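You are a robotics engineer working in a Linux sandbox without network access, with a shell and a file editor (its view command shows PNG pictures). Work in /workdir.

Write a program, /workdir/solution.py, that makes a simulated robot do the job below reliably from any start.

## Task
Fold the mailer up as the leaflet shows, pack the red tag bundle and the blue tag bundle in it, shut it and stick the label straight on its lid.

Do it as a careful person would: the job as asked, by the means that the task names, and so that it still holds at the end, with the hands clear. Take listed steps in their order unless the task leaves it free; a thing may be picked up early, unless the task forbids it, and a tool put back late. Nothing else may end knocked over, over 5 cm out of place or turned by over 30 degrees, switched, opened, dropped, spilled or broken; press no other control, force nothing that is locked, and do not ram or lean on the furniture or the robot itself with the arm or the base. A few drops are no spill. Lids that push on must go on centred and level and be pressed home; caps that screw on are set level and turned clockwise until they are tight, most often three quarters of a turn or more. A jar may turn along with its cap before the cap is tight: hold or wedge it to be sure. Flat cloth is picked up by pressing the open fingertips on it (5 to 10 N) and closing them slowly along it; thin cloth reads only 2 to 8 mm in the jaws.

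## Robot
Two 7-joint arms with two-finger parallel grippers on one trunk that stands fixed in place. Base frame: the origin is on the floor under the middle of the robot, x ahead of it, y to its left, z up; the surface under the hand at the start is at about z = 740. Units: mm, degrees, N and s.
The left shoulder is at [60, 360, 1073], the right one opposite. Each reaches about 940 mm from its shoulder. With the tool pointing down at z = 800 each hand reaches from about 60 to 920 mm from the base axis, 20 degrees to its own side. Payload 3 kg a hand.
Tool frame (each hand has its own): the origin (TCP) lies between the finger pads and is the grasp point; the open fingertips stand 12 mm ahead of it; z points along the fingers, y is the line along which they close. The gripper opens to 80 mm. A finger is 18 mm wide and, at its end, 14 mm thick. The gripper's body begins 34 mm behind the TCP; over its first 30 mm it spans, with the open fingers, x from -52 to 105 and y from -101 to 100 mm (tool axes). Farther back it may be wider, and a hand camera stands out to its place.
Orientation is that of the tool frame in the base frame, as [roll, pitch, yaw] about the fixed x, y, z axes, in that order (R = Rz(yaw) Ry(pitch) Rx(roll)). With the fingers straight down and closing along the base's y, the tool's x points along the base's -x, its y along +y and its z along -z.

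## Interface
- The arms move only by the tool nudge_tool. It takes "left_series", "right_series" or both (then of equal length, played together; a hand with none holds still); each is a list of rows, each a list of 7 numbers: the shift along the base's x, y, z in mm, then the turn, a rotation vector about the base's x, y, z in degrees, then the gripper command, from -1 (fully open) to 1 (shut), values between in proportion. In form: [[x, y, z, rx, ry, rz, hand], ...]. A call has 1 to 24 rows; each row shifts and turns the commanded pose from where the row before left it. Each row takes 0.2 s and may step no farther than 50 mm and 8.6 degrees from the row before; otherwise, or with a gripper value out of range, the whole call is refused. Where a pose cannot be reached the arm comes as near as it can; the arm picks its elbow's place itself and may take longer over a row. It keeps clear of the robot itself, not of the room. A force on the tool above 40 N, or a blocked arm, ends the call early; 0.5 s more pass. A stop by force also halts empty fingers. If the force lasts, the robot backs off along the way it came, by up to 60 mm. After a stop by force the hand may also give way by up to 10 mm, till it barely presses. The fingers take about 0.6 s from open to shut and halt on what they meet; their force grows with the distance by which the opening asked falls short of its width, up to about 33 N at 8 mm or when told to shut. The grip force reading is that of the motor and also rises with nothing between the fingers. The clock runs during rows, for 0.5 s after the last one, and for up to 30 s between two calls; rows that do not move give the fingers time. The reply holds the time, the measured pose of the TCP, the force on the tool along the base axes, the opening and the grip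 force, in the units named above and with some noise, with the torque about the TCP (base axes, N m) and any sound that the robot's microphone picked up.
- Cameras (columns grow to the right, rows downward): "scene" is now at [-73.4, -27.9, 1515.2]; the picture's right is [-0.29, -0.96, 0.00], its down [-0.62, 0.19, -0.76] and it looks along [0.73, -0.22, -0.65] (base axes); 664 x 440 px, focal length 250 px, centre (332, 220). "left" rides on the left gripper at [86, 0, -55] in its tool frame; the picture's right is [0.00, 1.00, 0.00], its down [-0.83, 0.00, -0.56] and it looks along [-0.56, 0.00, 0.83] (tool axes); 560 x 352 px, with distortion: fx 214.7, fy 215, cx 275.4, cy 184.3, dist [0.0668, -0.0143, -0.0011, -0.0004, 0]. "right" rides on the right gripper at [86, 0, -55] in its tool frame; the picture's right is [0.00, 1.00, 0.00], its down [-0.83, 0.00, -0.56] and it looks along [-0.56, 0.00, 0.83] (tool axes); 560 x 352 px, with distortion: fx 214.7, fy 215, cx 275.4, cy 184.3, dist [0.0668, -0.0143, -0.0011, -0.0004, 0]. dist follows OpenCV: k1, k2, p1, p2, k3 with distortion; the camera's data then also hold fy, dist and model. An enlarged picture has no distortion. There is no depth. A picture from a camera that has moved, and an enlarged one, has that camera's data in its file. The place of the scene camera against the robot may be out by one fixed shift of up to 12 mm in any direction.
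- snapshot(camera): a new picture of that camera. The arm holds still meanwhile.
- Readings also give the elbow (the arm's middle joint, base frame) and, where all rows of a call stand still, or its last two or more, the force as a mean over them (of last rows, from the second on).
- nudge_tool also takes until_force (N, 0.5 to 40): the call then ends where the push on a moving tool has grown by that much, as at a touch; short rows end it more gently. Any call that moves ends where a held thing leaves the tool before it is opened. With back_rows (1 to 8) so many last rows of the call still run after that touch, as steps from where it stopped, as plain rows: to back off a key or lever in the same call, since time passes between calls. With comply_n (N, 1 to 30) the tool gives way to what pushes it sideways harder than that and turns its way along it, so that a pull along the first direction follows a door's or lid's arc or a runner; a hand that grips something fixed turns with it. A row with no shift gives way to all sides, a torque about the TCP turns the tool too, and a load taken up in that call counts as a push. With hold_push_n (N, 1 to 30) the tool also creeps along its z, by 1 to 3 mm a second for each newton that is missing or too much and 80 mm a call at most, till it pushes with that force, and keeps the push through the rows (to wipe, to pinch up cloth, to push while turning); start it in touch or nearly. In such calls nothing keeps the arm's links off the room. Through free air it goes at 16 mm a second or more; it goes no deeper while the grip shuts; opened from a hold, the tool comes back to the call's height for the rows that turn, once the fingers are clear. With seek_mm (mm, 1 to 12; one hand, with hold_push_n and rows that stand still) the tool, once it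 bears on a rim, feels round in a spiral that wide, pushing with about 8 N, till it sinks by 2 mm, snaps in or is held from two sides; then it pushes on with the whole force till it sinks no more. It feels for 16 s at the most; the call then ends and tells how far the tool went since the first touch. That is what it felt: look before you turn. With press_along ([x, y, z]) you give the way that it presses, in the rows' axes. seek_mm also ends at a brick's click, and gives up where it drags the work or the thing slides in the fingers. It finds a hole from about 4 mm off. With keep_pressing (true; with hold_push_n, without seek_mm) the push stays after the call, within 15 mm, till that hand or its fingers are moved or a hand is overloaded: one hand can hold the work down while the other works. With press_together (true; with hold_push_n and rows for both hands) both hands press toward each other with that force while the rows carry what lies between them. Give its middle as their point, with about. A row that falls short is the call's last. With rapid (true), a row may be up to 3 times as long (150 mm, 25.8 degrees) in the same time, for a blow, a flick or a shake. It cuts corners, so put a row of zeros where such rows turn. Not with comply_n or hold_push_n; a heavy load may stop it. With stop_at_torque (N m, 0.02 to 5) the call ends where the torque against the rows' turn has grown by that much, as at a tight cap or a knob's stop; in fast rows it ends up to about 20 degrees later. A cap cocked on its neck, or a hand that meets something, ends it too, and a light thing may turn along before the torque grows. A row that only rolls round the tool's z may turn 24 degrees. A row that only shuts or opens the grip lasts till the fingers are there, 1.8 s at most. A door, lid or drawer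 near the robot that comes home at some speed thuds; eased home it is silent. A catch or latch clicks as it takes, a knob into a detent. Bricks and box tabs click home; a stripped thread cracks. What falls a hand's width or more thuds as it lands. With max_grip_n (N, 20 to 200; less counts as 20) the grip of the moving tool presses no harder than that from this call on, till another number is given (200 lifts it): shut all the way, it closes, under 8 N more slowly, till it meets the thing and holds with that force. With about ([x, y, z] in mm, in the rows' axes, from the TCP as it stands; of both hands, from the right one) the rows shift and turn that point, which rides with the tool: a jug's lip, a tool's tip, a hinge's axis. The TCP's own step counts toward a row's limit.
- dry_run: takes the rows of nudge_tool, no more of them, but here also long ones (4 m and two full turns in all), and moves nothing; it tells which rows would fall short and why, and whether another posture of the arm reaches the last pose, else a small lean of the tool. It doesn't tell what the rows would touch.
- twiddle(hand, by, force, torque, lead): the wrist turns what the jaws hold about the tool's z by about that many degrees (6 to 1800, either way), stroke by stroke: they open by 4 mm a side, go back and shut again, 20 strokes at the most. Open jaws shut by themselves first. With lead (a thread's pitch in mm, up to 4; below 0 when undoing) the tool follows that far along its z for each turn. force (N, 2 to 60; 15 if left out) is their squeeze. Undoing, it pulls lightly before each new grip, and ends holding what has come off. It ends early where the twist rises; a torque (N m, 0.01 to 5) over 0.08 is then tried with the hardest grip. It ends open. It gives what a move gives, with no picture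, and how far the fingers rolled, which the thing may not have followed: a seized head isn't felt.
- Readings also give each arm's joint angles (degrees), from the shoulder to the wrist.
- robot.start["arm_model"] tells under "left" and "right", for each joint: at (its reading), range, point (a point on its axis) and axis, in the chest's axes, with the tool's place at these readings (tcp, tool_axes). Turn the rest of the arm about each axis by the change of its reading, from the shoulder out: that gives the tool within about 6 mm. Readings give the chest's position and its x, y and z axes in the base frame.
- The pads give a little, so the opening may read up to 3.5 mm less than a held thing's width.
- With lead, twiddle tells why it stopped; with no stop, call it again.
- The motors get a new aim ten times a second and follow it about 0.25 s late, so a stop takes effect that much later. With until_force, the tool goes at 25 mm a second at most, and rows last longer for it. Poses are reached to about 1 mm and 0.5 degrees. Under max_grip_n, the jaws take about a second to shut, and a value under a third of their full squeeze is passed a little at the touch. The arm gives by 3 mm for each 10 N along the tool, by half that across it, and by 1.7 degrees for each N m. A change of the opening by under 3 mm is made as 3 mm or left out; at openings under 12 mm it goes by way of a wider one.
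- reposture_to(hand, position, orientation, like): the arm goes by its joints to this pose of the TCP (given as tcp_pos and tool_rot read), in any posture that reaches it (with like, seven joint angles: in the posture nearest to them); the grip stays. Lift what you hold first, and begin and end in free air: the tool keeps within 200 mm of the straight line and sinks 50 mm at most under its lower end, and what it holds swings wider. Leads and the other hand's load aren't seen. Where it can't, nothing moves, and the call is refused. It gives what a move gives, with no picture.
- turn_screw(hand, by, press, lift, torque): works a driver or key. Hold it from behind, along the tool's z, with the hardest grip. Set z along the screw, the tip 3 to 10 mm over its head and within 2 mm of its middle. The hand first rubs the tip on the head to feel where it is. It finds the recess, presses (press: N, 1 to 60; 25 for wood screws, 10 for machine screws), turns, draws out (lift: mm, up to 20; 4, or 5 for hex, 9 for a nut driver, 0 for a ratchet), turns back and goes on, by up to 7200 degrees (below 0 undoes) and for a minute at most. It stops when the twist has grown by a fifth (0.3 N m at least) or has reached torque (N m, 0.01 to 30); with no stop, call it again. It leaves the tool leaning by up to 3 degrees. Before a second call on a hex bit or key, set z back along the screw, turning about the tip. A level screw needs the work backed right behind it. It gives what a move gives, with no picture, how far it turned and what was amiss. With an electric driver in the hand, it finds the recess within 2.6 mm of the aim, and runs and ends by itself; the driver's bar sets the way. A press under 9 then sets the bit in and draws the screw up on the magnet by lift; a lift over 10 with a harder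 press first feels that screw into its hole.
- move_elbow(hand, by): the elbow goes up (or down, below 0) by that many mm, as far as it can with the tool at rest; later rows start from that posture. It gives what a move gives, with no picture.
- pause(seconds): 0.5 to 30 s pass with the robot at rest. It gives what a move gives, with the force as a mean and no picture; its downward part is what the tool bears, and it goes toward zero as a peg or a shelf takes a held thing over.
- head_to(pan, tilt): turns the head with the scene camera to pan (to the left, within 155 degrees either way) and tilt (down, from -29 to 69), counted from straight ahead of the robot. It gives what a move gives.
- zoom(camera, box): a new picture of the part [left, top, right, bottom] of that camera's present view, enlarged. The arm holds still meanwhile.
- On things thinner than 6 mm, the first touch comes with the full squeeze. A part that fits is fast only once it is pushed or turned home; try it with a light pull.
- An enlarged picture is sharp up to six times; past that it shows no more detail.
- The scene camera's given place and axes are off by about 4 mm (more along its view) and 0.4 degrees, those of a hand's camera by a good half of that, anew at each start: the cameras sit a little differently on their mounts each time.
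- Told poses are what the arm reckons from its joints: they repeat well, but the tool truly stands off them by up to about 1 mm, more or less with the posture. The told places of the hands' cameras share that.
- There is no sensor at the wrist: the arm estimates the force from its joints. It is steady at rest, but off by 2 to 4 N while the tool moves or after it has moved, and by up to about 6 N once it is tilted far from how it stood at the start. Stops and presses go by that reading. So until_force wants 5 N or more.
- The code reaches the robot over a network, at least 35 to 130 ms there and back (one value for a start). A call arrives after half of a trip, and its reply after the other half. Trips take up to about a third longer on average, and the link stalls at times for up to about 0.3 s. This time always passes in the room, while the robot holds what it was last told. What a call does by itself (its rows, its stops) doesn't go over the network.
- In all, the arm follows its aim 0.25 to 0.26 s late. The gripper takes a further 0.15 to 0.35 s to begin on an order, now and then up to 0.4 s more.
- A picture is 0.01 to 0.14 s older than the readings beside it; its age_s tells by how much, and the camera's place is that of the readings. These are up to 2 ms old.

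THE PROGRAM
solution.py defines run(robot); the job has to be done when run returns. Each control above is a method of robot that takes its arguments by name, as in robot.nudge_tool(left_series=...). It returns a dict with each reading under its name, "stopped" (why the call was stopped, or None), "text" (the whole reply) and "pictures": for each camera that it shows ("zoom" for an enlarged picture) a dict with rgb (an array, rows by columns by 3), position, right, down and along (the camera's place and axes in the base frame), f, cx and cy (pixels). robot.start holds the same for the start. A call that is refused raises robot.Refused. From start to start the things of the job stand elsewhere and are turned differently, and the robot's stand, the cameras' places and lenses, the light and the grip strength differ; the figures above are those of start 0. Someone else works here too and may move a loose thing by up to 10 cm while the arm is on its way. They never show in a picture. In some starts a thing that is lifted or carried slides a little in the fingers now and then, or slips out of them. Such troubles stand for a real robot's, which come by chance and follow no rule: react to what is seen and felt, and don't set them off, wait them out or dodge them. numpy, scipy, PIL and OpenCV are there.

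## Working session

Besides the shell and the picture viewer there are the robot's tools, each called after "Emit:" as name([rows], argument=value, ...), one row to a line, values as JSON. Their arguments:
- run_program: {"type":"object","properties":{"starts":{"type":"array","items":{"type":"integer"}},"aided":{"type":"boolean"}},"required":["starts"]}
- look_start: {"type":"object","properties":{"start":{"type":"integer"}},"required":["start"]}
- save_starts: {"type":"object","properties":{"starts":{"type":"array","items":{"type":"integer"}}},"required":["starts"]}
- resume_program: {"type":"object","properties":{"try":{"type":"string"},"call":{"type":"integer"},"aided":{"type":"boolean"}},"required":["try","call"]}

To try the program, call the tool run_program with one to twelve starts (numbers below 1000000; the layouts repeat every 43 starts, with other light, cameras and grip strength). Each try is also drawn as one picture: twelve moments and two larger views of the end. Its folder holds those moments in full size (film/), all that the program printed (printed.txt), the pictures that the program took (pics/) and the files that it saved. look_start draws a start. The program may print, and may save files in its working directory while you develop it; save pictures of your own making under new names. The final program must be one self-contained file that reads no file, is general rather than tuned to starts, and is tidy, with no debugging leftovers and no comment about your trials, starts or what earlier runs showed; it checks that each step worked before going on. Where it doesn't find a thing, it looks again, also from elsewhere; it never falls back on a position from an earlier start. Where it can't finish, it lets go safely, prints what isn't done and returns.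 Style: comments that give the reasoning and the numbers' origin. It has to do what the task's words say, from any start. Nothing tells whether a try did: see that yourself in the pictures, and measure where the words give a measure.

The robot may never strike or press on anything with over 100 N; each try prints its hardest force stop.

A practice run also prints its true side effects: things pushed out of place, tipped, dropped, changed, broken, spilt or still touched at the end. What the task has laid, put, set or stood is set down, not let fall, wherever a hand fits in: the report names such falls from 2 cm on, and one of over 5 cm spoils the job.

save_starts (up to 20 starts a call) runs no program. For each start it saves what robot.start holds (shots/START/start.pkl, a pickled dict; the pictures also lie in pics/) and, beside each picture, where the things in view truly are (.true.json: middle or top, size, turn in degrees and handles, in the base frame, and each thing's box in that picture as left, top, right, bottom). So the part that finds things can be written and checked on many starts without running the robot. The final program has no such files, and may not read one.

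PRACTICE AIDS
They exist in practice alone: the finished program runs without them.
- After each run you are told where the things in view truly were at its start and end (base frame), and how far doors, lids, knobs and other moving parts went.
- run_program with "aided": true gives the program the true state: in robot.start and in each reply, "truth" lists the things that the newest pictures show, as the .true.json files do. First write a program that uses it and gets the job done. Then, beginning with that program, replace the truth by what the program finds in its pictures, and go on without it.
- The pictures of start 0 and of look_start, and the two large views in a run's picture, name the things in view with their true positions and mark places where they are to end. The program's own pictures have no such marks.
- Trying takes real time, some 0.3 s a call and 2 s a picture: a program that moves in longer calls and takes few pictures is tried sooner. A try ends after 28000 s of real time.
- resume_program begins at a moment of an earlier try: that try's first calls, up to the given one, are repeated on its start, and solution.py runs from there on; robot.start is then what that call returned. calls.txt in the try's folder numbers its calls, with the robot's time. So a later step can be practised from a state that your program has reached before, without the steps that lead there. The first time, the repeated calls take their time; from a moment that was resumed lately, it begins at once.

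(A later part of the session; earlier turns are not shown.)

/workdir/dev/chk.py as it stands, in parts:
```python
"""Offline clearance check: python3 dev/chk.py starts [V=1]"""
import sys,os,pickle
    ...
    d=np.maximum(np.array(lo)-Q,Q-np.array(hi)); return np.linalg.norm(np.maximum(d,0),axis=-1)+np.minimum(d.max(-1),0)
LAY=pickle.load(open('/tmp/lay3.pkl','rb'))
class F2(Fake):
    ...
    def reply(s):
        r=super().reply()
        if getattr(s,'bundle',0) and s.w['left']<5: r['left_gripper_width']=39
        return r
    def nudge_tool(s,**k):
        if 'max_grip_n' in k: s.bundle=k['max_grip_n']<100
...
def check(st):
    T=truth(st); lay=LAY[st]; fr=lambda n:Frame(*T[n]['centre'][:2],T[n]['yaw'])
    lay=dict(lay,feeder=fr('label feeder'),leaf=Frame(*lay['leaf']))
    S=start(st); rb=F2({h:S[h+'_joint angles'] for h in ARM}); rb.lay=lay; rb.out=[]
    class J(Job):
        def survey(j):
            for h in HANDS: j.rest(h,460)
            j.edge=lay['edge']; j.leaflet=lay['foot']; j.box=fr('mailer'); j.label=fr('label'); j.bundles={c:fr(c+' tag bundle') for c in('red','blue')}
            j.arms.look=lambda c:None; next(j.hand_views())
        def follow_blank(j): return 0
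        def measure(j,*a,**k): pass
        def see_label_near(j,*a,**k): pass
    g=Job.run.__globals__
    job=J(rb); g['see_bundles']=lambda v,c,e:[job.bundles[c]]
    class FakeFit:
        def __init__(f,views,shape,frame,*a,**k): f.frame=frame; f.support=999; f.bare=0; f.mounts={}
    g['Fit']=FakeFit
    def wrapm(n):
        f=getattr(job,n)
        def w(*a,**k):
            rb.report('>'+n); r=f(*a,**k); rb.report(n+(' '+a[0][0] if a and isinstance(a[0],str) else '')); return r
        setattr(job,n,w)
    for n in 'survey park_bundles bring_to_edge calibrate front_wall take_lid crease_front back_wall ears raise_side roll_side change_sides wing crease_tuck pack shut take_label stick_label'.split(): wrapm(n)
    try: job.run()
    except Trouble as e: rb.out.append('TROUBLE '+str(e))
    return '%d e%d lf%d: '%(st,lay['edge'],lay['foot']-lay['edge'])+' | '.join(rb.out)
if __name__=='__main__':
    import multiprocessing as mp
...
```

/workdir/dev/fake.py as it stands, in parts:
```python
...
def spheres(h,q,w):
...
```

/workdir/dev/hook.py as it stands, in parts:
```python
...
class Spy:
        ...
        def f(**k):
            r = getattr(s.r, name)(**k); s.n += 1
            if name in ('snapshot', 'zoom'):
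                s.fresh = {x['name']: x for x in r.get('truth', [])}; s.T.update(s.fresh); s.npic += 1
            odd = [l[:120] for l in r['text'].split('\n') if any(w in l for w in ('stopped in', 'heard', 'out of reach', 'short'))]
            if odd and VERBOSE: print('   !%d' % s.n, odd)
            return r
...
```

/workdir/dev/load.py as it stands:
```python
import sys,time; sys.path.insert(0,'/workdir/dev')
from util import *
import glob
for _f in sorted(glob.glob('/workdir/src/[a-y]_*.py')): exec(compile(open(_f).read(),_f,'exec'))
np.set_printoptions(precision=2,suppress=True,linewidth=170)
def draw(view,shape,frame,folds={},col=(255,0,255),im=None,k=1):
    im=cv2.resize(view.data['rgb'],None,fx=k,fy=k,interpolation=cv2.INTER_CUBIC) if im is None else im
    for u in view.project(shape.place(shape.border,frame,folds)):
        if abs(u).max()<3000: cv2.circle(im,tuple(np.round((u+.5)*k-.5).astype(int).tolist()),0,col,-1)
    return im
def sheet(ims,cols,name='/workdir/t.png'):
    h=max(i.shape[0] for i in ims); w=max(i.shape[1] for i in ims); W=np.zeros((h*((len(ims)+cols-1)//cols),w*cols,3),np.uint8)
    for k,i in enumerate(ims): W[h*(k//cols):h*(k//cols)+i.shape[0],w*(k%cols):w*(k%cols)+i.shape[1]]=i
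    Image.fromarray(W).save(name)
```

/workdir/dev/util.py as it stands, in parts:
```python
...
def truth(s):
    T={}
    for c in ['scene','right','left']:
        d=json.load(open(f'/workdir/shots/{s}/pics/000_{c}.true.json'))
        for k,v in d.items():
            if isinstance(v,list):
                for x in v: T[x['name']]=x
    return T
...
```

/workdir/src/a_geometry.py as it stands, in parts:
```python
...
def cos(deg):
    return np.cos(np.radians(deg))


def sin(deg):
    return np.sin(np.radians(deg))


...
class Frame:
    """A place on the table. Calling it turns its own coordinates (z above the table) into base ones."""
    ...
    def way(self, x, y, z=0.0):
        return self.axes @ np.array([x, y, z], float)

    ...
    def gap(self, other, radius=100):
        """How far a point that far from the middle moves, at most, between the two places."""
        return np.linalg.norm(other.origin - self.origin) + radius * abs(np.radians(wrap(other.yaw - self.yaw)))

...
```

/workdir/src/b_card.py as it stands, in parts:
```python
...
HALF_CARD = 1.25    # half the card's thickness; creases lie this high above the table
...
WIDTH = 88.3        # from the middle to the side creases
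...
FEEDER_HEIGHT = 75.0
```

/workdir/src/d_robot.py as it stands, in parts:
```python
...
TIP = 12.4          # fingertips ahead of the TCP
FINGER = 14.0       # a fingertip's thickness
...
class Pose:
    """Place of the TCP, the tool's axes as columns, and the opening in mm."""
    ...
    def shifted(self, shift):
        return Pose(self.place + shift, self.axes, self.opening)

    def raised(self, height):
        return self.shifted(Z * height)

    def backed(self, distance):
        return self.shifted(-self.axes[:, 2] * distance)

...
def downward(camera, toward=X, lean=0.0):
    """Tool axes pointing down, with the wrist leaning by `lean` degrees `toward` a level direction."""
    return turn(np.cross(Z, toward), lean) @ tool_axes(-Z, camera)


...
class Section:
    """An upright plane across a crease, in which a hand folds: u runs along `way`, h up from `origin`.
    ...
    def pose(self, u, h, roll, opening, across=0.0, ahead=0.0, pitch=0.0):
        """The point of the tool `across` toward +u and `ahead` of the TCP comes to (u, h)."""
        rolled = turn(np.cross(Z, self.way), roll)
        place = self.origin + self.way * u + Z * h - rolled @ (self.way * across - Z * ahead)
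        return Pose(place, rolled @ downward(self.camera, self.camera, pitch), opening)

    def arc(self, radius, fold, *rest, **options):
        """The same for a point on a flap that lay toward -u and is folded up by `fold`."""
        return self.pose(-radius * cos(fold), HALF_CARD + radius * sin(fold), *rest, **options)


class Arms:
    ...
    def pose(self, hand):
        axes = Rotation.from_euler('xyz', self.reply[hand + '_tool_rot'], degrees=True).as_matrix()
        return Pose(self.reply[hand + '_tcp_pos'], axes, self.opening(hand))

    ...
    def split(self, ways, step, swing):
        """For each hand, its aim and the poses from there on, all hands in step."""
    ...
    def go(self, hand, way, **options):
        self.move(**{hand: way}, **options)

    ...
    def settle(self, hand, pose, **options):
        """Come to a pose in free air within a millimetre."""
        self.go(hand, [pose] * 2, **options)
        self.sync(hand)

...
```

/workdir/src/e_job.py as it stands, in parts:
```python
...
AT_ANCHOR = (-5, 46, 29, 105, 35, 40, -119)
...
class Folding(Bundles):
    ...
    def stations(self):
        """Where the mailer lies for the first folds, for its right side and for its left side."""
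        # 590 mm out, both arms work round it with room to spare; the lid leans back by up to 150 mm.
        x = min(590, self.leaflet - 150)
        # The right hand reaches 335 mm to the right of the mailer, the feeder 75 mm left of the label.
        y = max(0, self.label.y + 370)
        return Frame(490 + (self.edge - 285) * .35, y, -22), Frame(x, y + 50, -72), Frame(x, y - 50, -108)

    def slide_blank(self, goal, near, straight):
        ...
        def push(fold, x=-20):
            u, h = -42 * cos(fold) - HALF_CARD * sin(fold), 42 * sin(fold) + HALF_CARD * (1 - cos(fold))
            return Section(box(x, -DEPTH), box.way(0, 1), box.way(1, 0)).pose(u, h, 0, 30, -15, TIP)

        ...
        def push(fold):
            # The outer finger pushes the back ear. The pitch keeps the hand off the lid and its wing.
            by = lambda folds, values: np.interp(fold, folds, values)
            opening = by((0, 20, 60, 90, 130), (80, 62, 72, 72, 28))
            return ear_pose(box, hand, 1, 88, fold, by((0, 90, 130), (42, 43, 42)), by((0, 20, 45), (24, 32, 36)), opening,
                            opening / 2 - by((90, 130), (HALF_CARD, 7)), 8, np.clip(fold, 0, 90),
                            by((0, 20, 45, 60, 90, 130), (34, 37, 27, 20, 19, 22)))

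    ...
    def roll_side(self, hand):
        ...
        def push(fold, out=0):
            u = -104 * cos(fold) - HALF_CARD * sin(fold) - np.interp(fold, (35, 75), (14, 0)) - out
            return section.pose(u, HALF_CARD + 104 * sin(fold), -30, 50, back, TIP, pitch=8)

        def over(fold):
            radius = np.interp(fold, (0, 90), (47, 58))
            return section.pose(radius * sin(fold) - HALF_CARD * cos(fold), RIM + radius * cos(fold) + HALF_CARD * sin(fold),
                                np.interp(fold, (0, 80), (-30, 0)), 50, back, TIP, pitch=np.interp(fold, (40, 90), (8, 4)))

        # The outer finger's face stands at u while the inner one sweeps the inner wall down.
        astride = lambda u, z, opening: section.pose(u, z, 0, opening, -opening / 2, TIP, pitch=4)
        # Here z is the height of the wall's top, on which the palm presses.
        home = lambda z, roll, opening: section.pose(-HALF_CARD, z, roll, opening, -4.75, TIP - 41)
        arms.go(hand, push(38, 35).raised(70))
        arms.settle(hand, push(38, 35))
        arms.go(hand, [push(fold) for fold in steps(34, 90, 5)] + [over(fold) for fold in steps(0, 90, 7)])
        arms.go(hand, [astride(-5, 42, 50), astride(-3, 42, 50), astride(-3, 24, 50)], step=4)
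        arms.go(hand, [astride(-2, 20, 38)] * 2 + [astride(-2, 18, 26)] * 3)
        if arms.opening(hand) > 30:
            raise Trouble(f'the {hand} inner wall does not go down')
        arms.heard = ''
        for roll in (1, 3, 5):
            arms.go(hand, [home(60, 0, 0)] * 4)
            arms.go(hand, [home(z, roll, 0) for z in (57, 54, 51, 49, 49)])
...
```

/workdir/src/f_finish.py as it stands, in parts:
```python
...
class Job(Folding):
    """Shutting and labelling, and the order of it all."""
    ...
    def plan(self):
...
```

View /workdir/t.png

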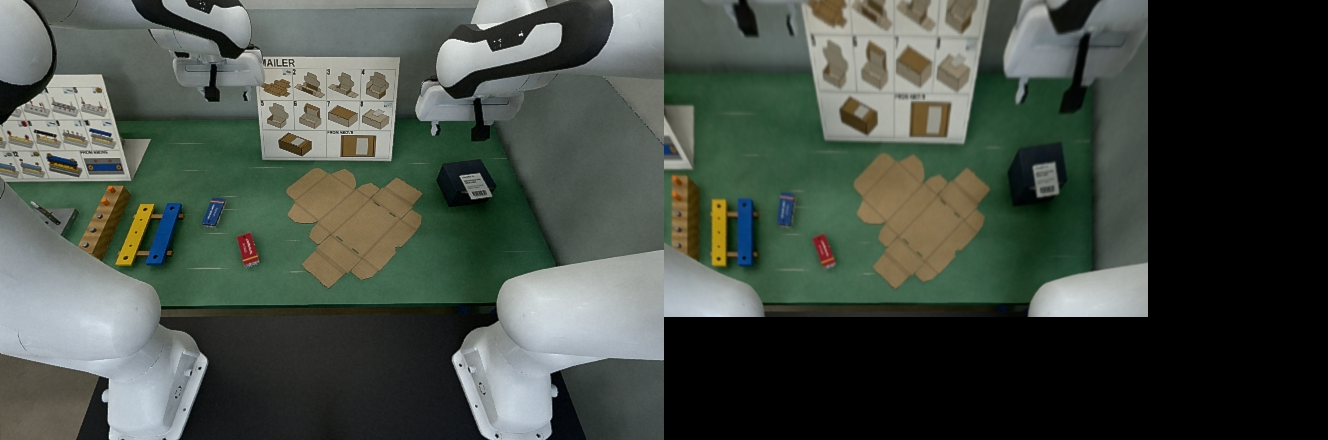

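```bash
cd /workdir; python3 - <<'P'
import pickle
L=pickle.load(open('/tmp/lay3.pkl','rb')); L[30]['edge']=185; L[30]['yp']=447; pickle.dump(L,open('/tmp/lay3.pkl','wb')); pickle.dump(L,open('dev/lay3.pkl','wb'))
s=open('dev/chk.py').read()
s=s.replace("/tmp/lay3.pkl","/workdir/dev/lay3.pkl")
s=s.replace("job=J(rb); g['see_bundles']","job=J(rb); g['see_label']=lambda v:job.label; g['see_bundles']")
s=s.replace("        return r\n    def nudge_tool","        r['text']='heard: click, click'\n        return r\n    def nudge_tool")
open('dev/chk.py','w').write(s)
P
time OMP_NUM_THREADS=1 python3 dev/chk.py all > /tmp/chk.txt; python3 - <<'P'
import re,collections
D=collections.defaultdict(list)
for l in open('/tmp/chk.txt'):
    head,rest=l.strip().split(': ',1); s=head.split()[0]
    for part in rest.split(' | '):
        if ':' not in part: D[part].append(s); continue
        tag,items=part.split(':',1)
        for it in items.split(','):
            m=re.match(r'(\w+) (-?\d+)(.*)',it); D[tag+' '+m[1]+m[3]].append('%s=%s'%(s,m[2]))
for k,v in D.items():
    if len(v)>14: vals=[int(x.split('=')[1]) for x in v]; print(k,'n%d %d..%d'%(len(v),min(vals),max(vals)))
    else: print(k,*v)
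P
```

```text
bring_to_edge feeder 0=-3 1=3
back_wall gap hand/flange 0=39 1=39
back_wall l@6 0=2
ears r gap hand/flange 0=30 1=30
ears r wall 0=19
raise_side r feeder 0=15
roll_side r gap finger/hand 0=42 1=42
roll_side r feeder 0=-27
ears l gap flange/hand 0=30 1=30
roll_side l gap hand/finger 0=42 1=42
>wing gap hand/finger 0=42 1=42
crease_tuck r@8 0=5 1=6
pack b plate 0=3 1=3
take_label r@7 0=0
take_label feeder 0=12 1=13
stick_label gap fore/wrist 0=17 1=33
stick_label r@5 0=0
take_lid plate 1=4
crease_front plate 1=4
back_wall l@8 1=6
pack r plate 1=4
shut r@8 1=7
take_label r@5 1=0
stick_label r@8 1=6multiprocessing.pool.RemoteTraceback: 
"""
Traceback (most recent call last):
  File "/workdir/dev/chk.py", line 40, in check
    lay=dict(lay,feeder=fr('label feeder'),leaf=Frame(*lay['leaf']))
                        ~~^^^^^^^^^^^^^^^^
  File "/workdir/dev/chk.py", line 39, in <lambda>
    T=truth(st); lay=LAY[st]; fr=lambda n:Frame(*T[n]['centre'][:2],T[n]['yaw'])
                                                 ~^^^
KeyError: 'label feeder'
"""

The above exception was the direct cause of the following exception:

Traceback (most recent call last):
  File "/workdir/dev/chk.py", line 68, in <module>
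    for o in p.imap(check,ss): print(o)
             ~~~~~~^^^^^^^^^^
KeyError: 'label feeder'

real	0m9.992s
user	0m19.107s
sys	0m0.081s
```

```bash
cd /workdir; sed -i "s/feeder=fr('label feeder')/feeder=Frame(*fr('label')(0,40)[:2],fr('label').yaw)/" dev/chk.py; cat > dev/sumchk.py <<'P'
import re,collections
D=collections.defaultdict(list)
for l in open('/tmp/chk.txt'):
    head,rest=(l.rstrip('\n')+' ').split(': ',1); s=head.split()[0]
    for part in rest.strip().split(' | '):
        if not part: continue
        if ':' not in part or 'TROUBLE' in part: D[part].append(s); continue
        tag,items=part.split(':',1)
        for it in items.split(','):
            m=re.match(r'(\w+) (-?\d+)(.*)',it); D[tag+' '+m[1]+m[3]].append('%s=%s'%(s,m[2]))
for k,v in sorted(D.items()):
    if len(v)>9 and '=' in v[0]: v.sort(key=lambda x:int(x.split('=')[1])); print(k,'n%d'%len(v),*v[:4],'..',v[-1])
    else: print(k,*v)
P
time OMP_NUM_THREADS=1 python3 dev/chk.py all > /tmp/chk.txt; python3 dev/sumchk.py
```

```text
>wing gap hand/finger n43 0=42 1=42 2=42 3=42 .. 42=42
back_wall err 5=14 34=36
back_wall gap hand/flange n43 0=39 1=39 2=39 3=39 .. 42=39
back_wall l@6 0=2 5=0 8=0 33=3 34=0 37=6 41=5
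back_wall l@8 n34 6=5 7=5 15=5 16=5 .. 17=7
back_wall leaf 30=18
bring_to_edge err 30=4
bring_to_edge feeder n10 41=-31 10=-22 42=-21 5=-11 .. 31=14
bring_to_edge gap fore/wrist 27=37
bring_to_edge gap wrist/wrist 6=31 22=37 42=44
bring_to_edge l@4 6=2 7=8 8=2 22=0 27=2 34=7 38=2 40=2
bring_to_edge l@5 30=0
bring_to_edge l@8 3=6 14=7 15=5 20=7 26=7 28=5 31=6 39=5 41=5
bring_to_edge plate 11=3
bring_to_edge r@8 8=5 27=5 30=5 34=8 38=5 40=6
calibrate err 30=1130
calibrate gap hand/fore 30=-90
calibrate l@2 30=0
calibrate l@3 6=0 22=3 40=7
crease_front plate 1=4 4=4 11=4 13=4 17=4 39=4
crease_tuck r@8 n42 0=5 8=5 27=5 40=5 .. 37=7
ears l gap flange/hand n43 0=30 1=30 2=30 3=30 .. 42=30
ears l l@8 30=5 34=7 40=6
ears l leaf 15=18 27=4 30=-2 38=14 40=-11
ears r gap hand/flange n43 0=30 1=30 2=30 3=30 .. 34=43
ears r leaf 6=19 22=18 30=-7 38=20
ears r r@8 30=5 40=6
ears r wall n12 30=7 18=8 21=8 23=8 .. 8=19
pack b err 6=36 8=36 27=36 30=583 38=36 40=36
pack b l@1 30=0
pack b l@4 n11 6=0 8=0 27=0 38=0 .. 41=5
pack b plate n33 6=-4 27=-4 38=-4 40=-4 .. 22=4
pack r err 30=63
pack r l@1 40=0
pack r l@2 30=0
pack r l@4 6=5 8=5 16=6 22=0 27=5 28=6 38=5 42=6
pack r plate n32 2=3 3=3 5=3 7=3 .. 40=4
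park_bundles err 22=15 27=17 30=544 38=25 40=12
park_bundles l@3 22=0
park_bundles l@4 n13 6=0 8=0 27=0 38=0 .. 42=7
park_bundles l@5 30=0
park_bundles leaf 27=14
raise_side r feeder 0=15 37=10
roll_side l gap hand/finger n43 0=42 1=42 2=42 3=42 .. 42=42
roll_side r feeder n11 0=-27 34=-25 37=-24 33=-14 .. 30=8
roll_side r gap finger/hand n41 0=42 1=42 2=42 3=42 .. 42=42
shut l@2 30=5
shut r@8 n38 27=6 30=6 40=6 1=7 .. 37=8
stick_label err 5=19 6=34 27=27 34=48
stick_label gap finger/cam 40=38
stick_label gap fore/wrist n26 6=7 5=13 0=17 4=17 .. 7=34
stick_label gap wrist/hand n16 34=7 42=14 26=27 28=29 .. 38=35
stick_label r@2 8=5 22=8 26=4 28=3 31=6
stick_label r@4 6=0 27=0
stick_label r@5 n16 0=0 4=0 5=0 9=0 .. 33=3
stick_label r@6 n15 25=0 10=2 16=2 24=4 .. 23=7
stick_label r@8 1=6 15=6 20=6 38=5 39=5
take_label err n32 33=2 40=3 11=4 25=4 .. 27=150
take_label feeder n43 27=-21 5=-4 33=1 42=10 .. 41=12
take_label r@2 8=0 22=0 26=0 27=0 28=0 31=0 42=0
take_label r@4 6=0
take_label r@5 n18 1=0 3=0 5=0 9=0 .. 32=4
take_label r@7 n17 0=0 2=0 7=0 11=0 .. 17=6
take_label wall n11 35=-37 24=-31 36=-20 23=-15 .. 37=18
take_lid plate 1=4 4=4 11=4 13=4 17=4 39=4
wing l leaf n11 30=-50 40=-47 27=-45 38=-34 .. 19=13
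real	3m42.690s
user	7m10.745s
sys	0m0.210s
```

```bash
cd /workdir; cat > dev/lab.py <<'P'
exec(open('/workdir/dev/chk.py').read().split("if __name__")[0])
A=ARM['right']; rng=np.random.default_rng(0)
def poses(label,roll,side):
    section = Section(label(0, -14.2, FEEDER_HEIGHT - HALF_CARD), label.way(0, 1), label.way(side, 0))
    lift = lambda fold, opening: section.arc(28.3, fold, -roll, opening, -opening / 2, TIP - 11)
    out=lift(-15,44).shifted(label.way(0,-25))
    return [out,lift(-15,44),lift(90-roll,0),lift(90-roll,0).raised(70),out.raised(70)]
def score(q,ps,lay):
    m=99; wall=999; low=999; body=999
    for p in ps:
        q,e=A.ik(q,p.place,p.axes)
        if e>1: return None
        m=min(m,np.minimum(q-A.lim[:,0],A.lim[:,1]-q).min()); c=spheres('right',q,44); wall=min(wall,(c[:,1]-c[:,3]).min()-(lay['yp']-1067))
        d=c[(c[:,4]>0)&(c[:,4]<6)]; low=min(low,(d[:,2]-d[:,3]).min()-740)
        b=c[c[:,4]==0]; f=c[c[:,4]>=3]; body=min(body,(np.linalg.norm(b[:,None,:3]-f[None,:,:3],axis=2)-b[:,3,None]-f[None,:,3]).min())
    return m,wall,low,body
def best(st):
    T=truth(st); label=Frame(*T['label']['centre'][:2],T['label']['yaw']); o=[]
    for side in(1,-1):
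      for roll in(58,45,32):
        ps=poses(label,roll,side); B=(-99,)
        for k in range(24):
            q0=rng.uniform(A.lim[:,0]*.7,A.lim[:,1]*.8); q0[0]=rng.uniform(-30,90); q0[1]=rng.uniform(-30,80); q0[2]=rng.uniform(-80,80); q0[3]=130
            q,e=A.ik(q0,ps[0].place,ps[0].axes,n=80)
            if e>1: continue
            r=score(q,ps,LAY[st])
            if r:
                v=min(r[0],r[1]/2,r[2]/2,r[3]/2,25)
                if v>B[0]: B=(v,q)
        o.append('%3.0f'%B[0]+(' '+str(B[1].round().astype(int).tolist()).replace(' ','') if len(B)>1 and roll==58 else ''))
    return '%d (%d,%d,%d) '%(st,label.x,label.y,label.yaw)+' |'.join(o)
if __name__=='__main__':
    import multiprocessing as mp
    with mp.Pool(2) as p:
        for o in p.imap(best,[6,42,27,14,26,30,8,28,39,18,7,24,36,0,35,22,9,34,17]): print(o)
P
time OMP_NUM_THREADS=1 python3 dev/lab.py
```

```text
6 (405,-515,-73)   4 [8,11,-56,166,110,63,102] |  2 |-14 |  4 [59,-18,-113,164,104,40,-85] |  5 |  6
42 (420,-399,-106) -99 |  0 |  3 |-99 |  0 |  3
27 (439,-499,-62)  -2 [-6,13,-38,159,102,63,104] |  0 |  0 | -2 [17,20,-60,159,105,71,-74] |  7 | 12
14 (474,-522,-96)   9 [4,9,-33,164,153,52,100] |  4 | 11 |  9 [22,11,-48,164,153,53,-77] | 14 | 21
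26 (488,-504,-115) -99 |  0 |  5 |-99 |  6 | 21
30 (497,-407,-81)   9 [23,8,-35,165,153,52,100] |  4 |  0 |  9 [32,9,-44,165,153,53,-79] | 13 | 19
8 (498,-342,-102)   8 [-6,7,16,165,-154,51,84] |  9 | 20 |  8 [-25,8,34,165,-155,52,-99] | 10 | 20
28 (506,-463,-108) -99 | 10 |  9 |-99 |  8 | 15
39 (515,-558,-86)   4 [6,17,-39,153,134,55,110] |  0 | 12 | 19 [30,28,-61,155,137,64,-61] | 23 | 25
18 (539,-425,-73)   1 [11,13,-29,156,138,52,105] |  0 |  0 |  8 [12,14,-30,156,138,52,-74] | 14 | 20
7 (555,-459,-71)   2 [3,16,-26,151,129,53,109] |  0 |  3 | 12 [17,19,-40,151,130,56,-68] | 18 | 25
24 (559,-483,-64) -15 [59,84,-72,153,153,108,-209] | -7 | -3 |-15 [11,22,-40,147,117,61,-66] | -7 |  3
36 (563,-539,-69)  -9 [51,84,-73,150,152,107,-209] | -7 | -4 | -8 [2,24,-36,143,116,60,-64] | -1 |  8
0 (594,-340,-71)   8 [28,18,-30,149,150,47,108] |  6 | 10 | 13 [28,18,-30,149,150,48,-72] | 24 | 25
35 (618,-477,-61) -18 [55,82,-73,143,149,103,-209] |-50 |-17 |-18 [-33,23,8,136,110,45,-67] | -9 |  2
22 (590,-419,-106)   2 [-59,24,50,150,-162,48,64] | 12 | 25 |  1 [-24,16,20,149,-162,44,-102] | 16 | 25
9 (728,-439,-119)  25 [-15,31,13,122,-137,38,62] | 25 | 25 | 25 [-20,32,18,122,-137,40,-120] | 25 | 25
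34 (650,-268,-83) -99 | 19 | 25 |-99 | 15 | 25
17 (795,-522,-74)   0 [48,99,-78,113,162,80,-182] | 14 | 25 | 25 [-17,40,0,104,120,32,-53] | 25 | 25
real	0m25.489s
user	0m48.499s
sys	0m0.144s
```

```bash
cd /workdir; cat > dev/lab2.py <<'P'
exec(open('/workdir/dev/lab.py').read().split("def best")[0])
def poses(label,roll,side,pitch):
    section = Section(label(0, -14.2, FEEDER_HEIGHT - HALF_CARD), label.way(0, 1), label.way(side, 0))
    lift = lambda fold, opening: section.arc(28.3, fold, -roll, opening, -opening / 2, TIP - 11,pitch=pitch)
    out=lift(-15,50).shifted(label.way(0,-20))
    return [out,lift(90-roll,0).raised(60)]
HARD=[6,42,27,14,26,30,8,28,24,36,35,34,17,22,23,16]
LAB={s:Frame(*truth(s)['label']['centre'][:2],truth(s)['label']['yaw']) for s in HARD}
def best(cfg):
    side,roll,pitch=cfg; o=[]
    for st in HARD:
        ps=poses(LAB[st],roll,side,pitch); B=-99
        for q3 in(-60,-30,0,30):
          for q5 in(-150,0,130):
            q0=np.array([-q3*.8,15,q3,145,q5,45,(90 if side>0 else -90)*(1 if q5 else 1)],float)
            q,e=A.ik(q0,ps[0].place,ps[0].axes,n=40)
            if e>1: continue
            r=score(q,ps,LAY[st])
            if r: B=max(B,min(r[0],r[1]/2,r[2]/2,r[3]/2,25))
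        o.append(B)
    return '%2d r%d p%3d '%cfg+' '.join('%3.0f'%x for x in o)
if __name__=='__main__':
    import multiprocessing as mp
    print('            '+' '.join('%3d'%x for x in HARD))
    with mp.Pool(2) as p:
        for o in p.imap(best,[(s,r,p) for s in(1,-1) for r in(45,32,20) for p in(-25,0,20,40)]): print(o)
P
time OMP_NUM_THREADS=1 python3 dev/lab2.py
```

```text
              6  42  27  14  26  30   8  28  24  36  35  34  17  22  23  16
 1 r45 p-25   4   2  11  10  20  11  15  21   7   7   8  25  12  25 -99  15
 1 r45 p  0 -99   2 -99  10 -99  11  11 -99 -99 -99 -70   2  -3   8  -3 -99
 1 r45 p 20 -99   3 -99 -99 -99 -99   0 -99 -99 -99 -99   0 -99   0 -99 -99
 1 r45 p 40 -99 -99 -99 -99 -99 -99 -99 -99 -99 -99 -99 -78 -99 -99 -99 -99
 1 r32 p-25 -99   4   4  19  18  18  18  19  11  11  12  25  25  25  11  15
 1 r32 p  0 -99   4 -99   0   7  -4  21   6 -40 -37 -39  18 -99  25 -37 -10
 1 r32 p 20 -99 -99 -99 -42   0 -53 -45   0 -99 -99 -99 -13 -99   0 -99 -99
 1 r32 p 40 -99 -99 -99 -99 -99 -99 -99 -99 -99 -99 -99 -50 -99 -51 -99 -99
 1 r20 p-25   0   7   6  18  21  17  21  22  12  12  13  25 -99  25  17  15
 1 r20 p  0 -15   3 -16   3  12   0  12  12 -29 -99 -99   0 -99  25 -23 -99
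 1 r20 p 20 -99 -45 -99 -30   0 -19  -9 -17 -99 -99 -99 -99 -99   7 -99 -99
 1 r20 p 40 -99 -99 -99 -99 -55 -99 -85 -74 -99 -99 -99 -99 -99 -31 -99 -99
-1 r45 p-25 -28   2 -34   7  16  14  13  17 -48 -45 -49  25  -5  24 -42 -19
-1 r45 p  0   7   2   8  15 -99  14  11 -99  -5   0  -7   2  25   8   4  18
-1 r45 p 20   7   2  12   1  22   1  15  23  17  20  22  25  25  25   3  25
-1 r45 p 40 -99   7 -99  18  19  16  20  20 -99 -99 -99  25  25  25  15 -99
-1 r32 p-25 -21   6 -23   4  19  17  19  20 -39 -37 -38  25   1  25 -35  -7
-1 r32 p  0   7   4  13  22   7  22  21   6   5   9   4  25  25  25  12  25
-1 r32 p 20   3   3  18  17  18  18  17  19  25  25  25  24  25  25  15  25
-1 r32 p 40   3   9 -99  19  22  15  23  22  10  10  12  25  12  25  25   1
-1 r20 p-25 -15   4 -13   2  19  20  17  19 -29 -29 -28  25   7  25 -27   6
-1 r20 p  0   7   3  12  13  12  13  10  15  16  18  16  25  25   5  20  25
-1 r20 p 20  13   6  16  16  11  16  17   9  25  25  25  25  25   6  25  25
-1 r20 p 40   9  13   8  15  18  15  21  17  19  20  18  17  24  16  19  19
real	0m22.065s
user	0m41.144s
sys	0m0.180s
```

```bash
cd /workdir; sed -i 's/for s in(1,-1) for r in(45,32,20) for p in(-25,0,20,40)/for s in(1,) for r in(58,50,45,38) for p in(-20,-30,-40)/; s/for q5 in(-150,0,130)/for q5 in(-150,-90,0,90,130)/' dev/lab2.py; OMP_NUM_THREADS=1 python3 dev/lab2.py
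cat > dev/lab3.py <<'P'
exec(open('/workdir/dev/lab.py').read().split("def best")[0])
def lay(box,a,pitch,roll=58,up=0): return Section(box(20.5,0),box.way(0,-1),box.way(1,0)).pose(-(42.5-73*cos(a)),59.5+73*sin(a)+up,roll,0,0,TIP,pitch=pitch)
for box in(Frame(590,-50,-108),Frame(495,-50,-108),Frame(590,22,-108),Frame(590,-50,-90),Frame(495,-50,-90)):
  axes = downward(box.way(-1, 0), box.way(-1, 0), 38); pl=Pose(box(-WIDTH,0,52),axes,76).backed(TIP)
  ql,e=ARM['left'].ik(np.array(AT_ANCHOR,float),pl.place,pl.axes,pull=np.array(AT_ANCHOR,float))
  for pitch in(0,-25):
    ps=[lay(box,37,pitch,up=70),lay(box,11,pitch),lay(box,11,pitch).shifted(box.way(0,-40))]; R=[]
    for k in range(40):
        q0=rng.uniform(A.lim[:,0]*.8,A.lim[:,1]*.8); q0[0]=rng.uniform(-30,90); q0[1]=rng.uniform(-30,80); q0[2]=rng.uniform(-80,80); q0[3]=130
        q,e=A.ik(q0,ps[0].place,ps[0].axes,n=80)
        if e>1: continue
        r=score(q,ps,dict(yp=497))
        if r:
            q1,_=A.ik(q,ps[1].place,ps[1].axes); g=gap(ql,76,q1,0); R.append((min(r[0],r[1]/2,r[2]/2,r[3]/2,g[0]/2,abs(q1[5])+5),r[0],g,q.round().astype(int).tolist()))
    print(box,pitch,*['%.0f m%.0f g%.0f %s %s'%(r[0],r[1],*r[2],r[3]) for r in sorted(R,reverse=True)[:2]])
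P
OMP_NUM_THREADS=1 python3 dev/lab3.py
```

```text
              6  42  27  14  26  30   8  28  24  36  35  34  17  22  23  16
 1 r58 p-20   3   2   8 -99  18 -99  14  19   0   1   1  25   4  25 -99  25
 1 r58 p-30   0   1   6   9  18   9  15  18 -99 -99   0  25 -99  25 -99   8
 1 r58 p-40 -99   5 -99  16  18  14  19  18 -99 -99 -99  25  11  25   6 -99
 1 r50 p-20   5   4  10 -99  21 -99  15  21   2   3   3  25   8  25   0  22
 1 r50 p-30 -99   2   8  13  18  12  16  19 -99   0   2  25   8  25 -99   6
 1 r50 p-40 -99   6 -99  17  18  15  20  19 -99 -99 -99  25  21  25  11 -99
 1 r45 p-20   7   2  12   1  22   1  15  23   4   4   5  25  10  25   3  20
 1 r45 p-30 -99   2   6  15  18  14  16  19 -99   1   4  25  20  25   1   7
 1 r45 p-40 -99   7 -99  18  19  16  20  20 -99 -99 -99  25  25  25  15 -99
 1 r38 p-20   8   3  15   8  23   9  16  24   6   6   8  25  16  25   6  17
 1 r38 p-30 -99   4   0  19  18  16  18  19   0   4   7  25  25  25  11   9
 1 r38 p-40 -99   8 -99  19  21  16  22  21   3   2   4  25  25  25  23 -99
(590.0, -50.0) turned -108.0 0 35 m43 g70 hand/cam [-2, 21, 43, 130, -103, 58, 46] 35 m43 g70 hand/cam [1, 20, 41, 130, -102, 57, 47]
(590.0, -50.0) turned -108.0 -25 19 m47 g37 hand/flange [99, 41, -58, 120, -38, 47, 18] 19 m39 g37 hand/flange [106, 50, -66, 121, -25, 42, 9]
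(495.0, -50.0) turned -108.0 0 32 m32 g70 hand/cam [22, 8, 27, 142, -93, 54, 53] 32 m32 g70 hand/cam [21, 8, 28, 142, -93, 54, 53]
(495.0, -50.0) turned -108.0 -25 19 m44 g37 hand/flange [102, 25, -50, 130, -50, 59, 32] 19 m39 g37 hand/flange [-60, -40, 112, 132, -32, 49, 20]
(590.0, 22.0) turned -108.0 0 35 m53 g70 hand/cam [83, 28, -40, 121, -76, 36, 42] 35 m53 g70 hand/cam [72, 24, -29, 121, -80, 40, 43]
(590.0, 22.0) turned -108.0 -25 19 m39 g37 hand/flange [100, 51, -58, 108, -25, 52, 10] 19 m41 g37 hand/flange [98, 48, -55, 108, -29, 53, 13]
(590.0, -50.0) turned -90.0 0 34 m34 g70 hand/cam [61, 15, -28, 131, -121, 28, 60] 34 m34 g70 hand/cam [63, 16, -31, 131, -121, 27, 61]
(590.0, -50.0) turned -90.0 -25 19 m44 g37 hand/flange [90, 28, -51, 128, -73, 39, 32] 19 m44 g37 hand/flange [92, 29, -53, 128, -72, 37, 31]
(495.0, -50.0) turned -90.0 0 28 m28 g70 hand/cam [94, 6, -53, 146, -116, 35, 60] 27 m27 g70 hand/cam [85, 5, -43, 146, -116, 36, 60]
(495.0, -50.0) turned -90.0 -25 19 m35 g37 hand/flange [-5, 19, 58, 139, -91, 74, 40] 19 m35 g37 hand/flange [-3, 18, 56, 139, -90, 73, 40]
```

```bash
cd /workdir; python3 - <<'P'
s=open('src/e_job.py').read()
def rep(a,b):
    global s
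    assert s.count(a)==1,(s.count(a),a); s=s.replace(a,b)
rep('''        # 590 mm out, both arms work round it with room to spare; the lid leans back by up to 150 mm.
        x = min(590, self.leaflet - 150)
        # The right hand reaches 335 mm to the right of the mailer, the feeder 75 mm left of the label.
        y = max(0, self.label.y + 370)
        return Frame(490 + (self.edge - 285) * .35, y, -22), Frame(x, y + 50, -72), Frame(x, y - 50, -108)
''','''        # 590 mm out, both arms work round it with room to spare; a forearm passes up to 195 mm behind it.
        x = min(590, self.leaflet - 215)
        # The feeder ends 75 mm left of the label; at the three stations the right hand reaches out that low
        # by 215, 380 and 205 mm.
        clear = self.label.y + 75 + 10
        return (Frame(490 + (self.edge - 285) * .35, max(0, clear + 215), -22),
                Frame(x, max(50, clear + 380), -72), Frame(x, max(-50, clear + 205), -108))
''')
open('src/e_job.py','w').write(s)
P
cat > /tmp/a.py <<'P'
exec(open('/workdir/dev/chk.py').read().split("if __name__")[0])
old=F2.nudge_tool
import inspect
def nt(s,**k):
    r=old(s,**k); names=[f.function for f in inspect.stack()]
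    if 'back_wall' in names or 'take_lid' in names: print([f.lineno for f in inspect.stack() if f.function in('back_wall','take_lid')][0], s.q['left'].round(), round(s.log['err']), s.log['left'])
    return r
F2.nudge_tool=nt
check(34)
P
OMP_NUM_THREADS=1 python3 /tmp/a.py
```

```text
337 [  1.   8. -12. 126.  54.  75. -56.] 0 (np.float64(29.14807352132155), np.int64(4))
340 [  2.  28.  -8. 126.  68.  68. -72.] 0 (np.float64(29.14807352132155), np.int64(4))
341 [  2.  28.  -8. 126.  68.  68. -72.] 0 (np.float64(29.14807352132155), np.int64(4))
365 [ 15.   7.  -5. 140.  61.  43. -57.] 0 (np.float64(34.19262793007252), np.int64(4))
369 [ 15.  12.  -7. 125.  23.  39. -81.] 0 (np.float64(34.19262793007252), np.int64(4))
374 [ 12.  21.  -8. 111.  24.  52. -82.] 0 (np.float64(34.19262793007252), np.int64(4))
376 [ 12.  21.  -8. 111.  24.  52. -82.] 0 (np.float64(34.19262793007252), np.int64(4))
377 [ 12.  21.  -8. 111.  24.  52. -82.] 0 (np.float64(34.19262793007252), np.int64(4))
379 [ 12.  21.  -8. 111.  24.  52. -82.] 0 (np.float64(34.19262793007252), np.int64(4))
380 [ 12.  21.  -8. 111.  24.  52. -82.] 0 (np.float64(34.19262793007252), np.int64(4))
384 [ 87.  38. -54. 166.   3. -33. -32.] 84 (np.float64(0.0), np.int64(6))
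386 [ 39.  17. -36. 125.  36.  46. -96.] 84 (np.float64(0.0), np.int64(6))
387 [ 39.  18. -36. 125.  36.  46. -96.] 84 (np.float64(0.0), np.int64(6))
390 [ 39.  18. -36. 125.  36.  46. -96.] 84 (np.float64(0.0), np.int64(6))
```

```bash
cd /workdir; python3 - <<'P'
s=open('src/e_job.py').read()
def rep(a,b):
    global s
    assert s.count(a)==1,(s.count(a),a); s=s.replace(a,b)
rep('''            u = -104 * cos(fold) - HALF_CARD * sin(fold) - np.interp(fold, (35, 75), (14, 0)) - out
            return section.pose(u, HALF_CARD + 104 * sin(fold), -30, 50, back, TIP, pitch=8)
''','''            # The jaws open only on the way up, which keeps the low side of the hand in from the feeder.
            u = -104 * cos(fold) - HALF_CARD * sin(fold) - np.interp(fold, (35, 75), (14, 0)) - out
            opening = np.interp(fold, (42, 70), (14, 50))
            return section.pose(u, HALF_CARD + 104 * sin(fold), -30, opening, opening / 2 + FINGER, TIP, pitch=8)
''')
rep('''        arms.go(hand, push(38, 35).raised(70))
        arms.settle(hand, push(38, 35))
''','''        arms.go(hand, push(38, 16).raised(70))
        arms.settle(hand, push(38, 16))
''')
open('src/e_job.py','w').write(s)
P
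cat > dev/st2.py <<'P'
exec(open('/workdir/dev/chk.py').read().split("if __name__")[0])
def one(a):
    old=Job.stations; plan=Job.plan
    Job.stations=lambda j:(old(j)[0],Frame(*a),old(j)[2])
    Job.plan=lambda j:plan(j)[:11]
    r=check(34); Job.stations=old; Job.plan=plan
    return str(a)+' '+' | '.join(x for x in r.split(' | ') if x.split(':')[0].split()[0] in('back_wall','ears','raise_side','roll_side'))
if __name__=='__main__':
    import multiprocessing as mp
    with mp.Pool(2) as p:
        for o in p.imap(one,eval(sys.argv[1])): print(o)
P
OMP_NUM_THREADS=1 python3 dev/st2.py "[(590,160,-72),(650,160,-72),(590,160,-60),(630,160,-62),(610,90,-72),(590,90,-64),(540,50,-72),(500,50,-72),(500,50,-62)]"
```

```text
(590, 160, -72) back_wall:gap 39 hand/flange,l 0@6,err 45
(650, 160, -72) back_wall:gap 39 hand/flange,l 0@6,err 32 | ears r:gap 39 hand/flange | roll_side r:gap 41 finger/hand,feeder 11
(590, 160, -60) back_wall:gap 39 hand/flange | ears r:gap 30 hand/flange | roll_side r:gap 42 finger/hand
(630, 160, -62) back_wall:gap 39 hand/flange,l 6@6 | ears r:gap 30 hand/flange,leaf 18 | roll_side r:gap 42 finger/hand
(610, 90, -72) back_wall:gap 39 hand/flange,l 4@6,feeder 10 | ears r:gap 30 hand/flange,feeder -12 | raise_side r:feeder -27 | roll_side r:gap 42 finger/hand,feeder -25
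(590, 90, -64) back_wall:gap 39 hand/flange | ears r:gap 30 hand/flange,feeder 5 | raise_side r:feeder -14 | roll_side r:gap 42 finger/hand,feeder -25
(540, 50, -72) back_wall:gap 39 hand/flange,feeder -20 | ears r:gap 30 hand/flange,r 5@8,feeder -19,wall -25 | raise_side r:feeder -43 | roll_side r:gap 42 finger/hand,feeder -23
(500, 50, -72) back_wall:gap 39 hand/flange,feeder 15 | ears r:gap 30 hand/flange,r 5@8,feeder -17,wall -54 | raise_side r:feeder -3 | roll_side r:gap 42 finger/hand,feeder 11
(500, 50, -62) back_wall:gap 39 hand/flange,feeder -3 | ears r:gap 30 hand/flange,r 6@8,feeder -17,wall -12 | raise_side r:feeder -39 | roll_side r:gap 42 finger/hand,feeder -25
```

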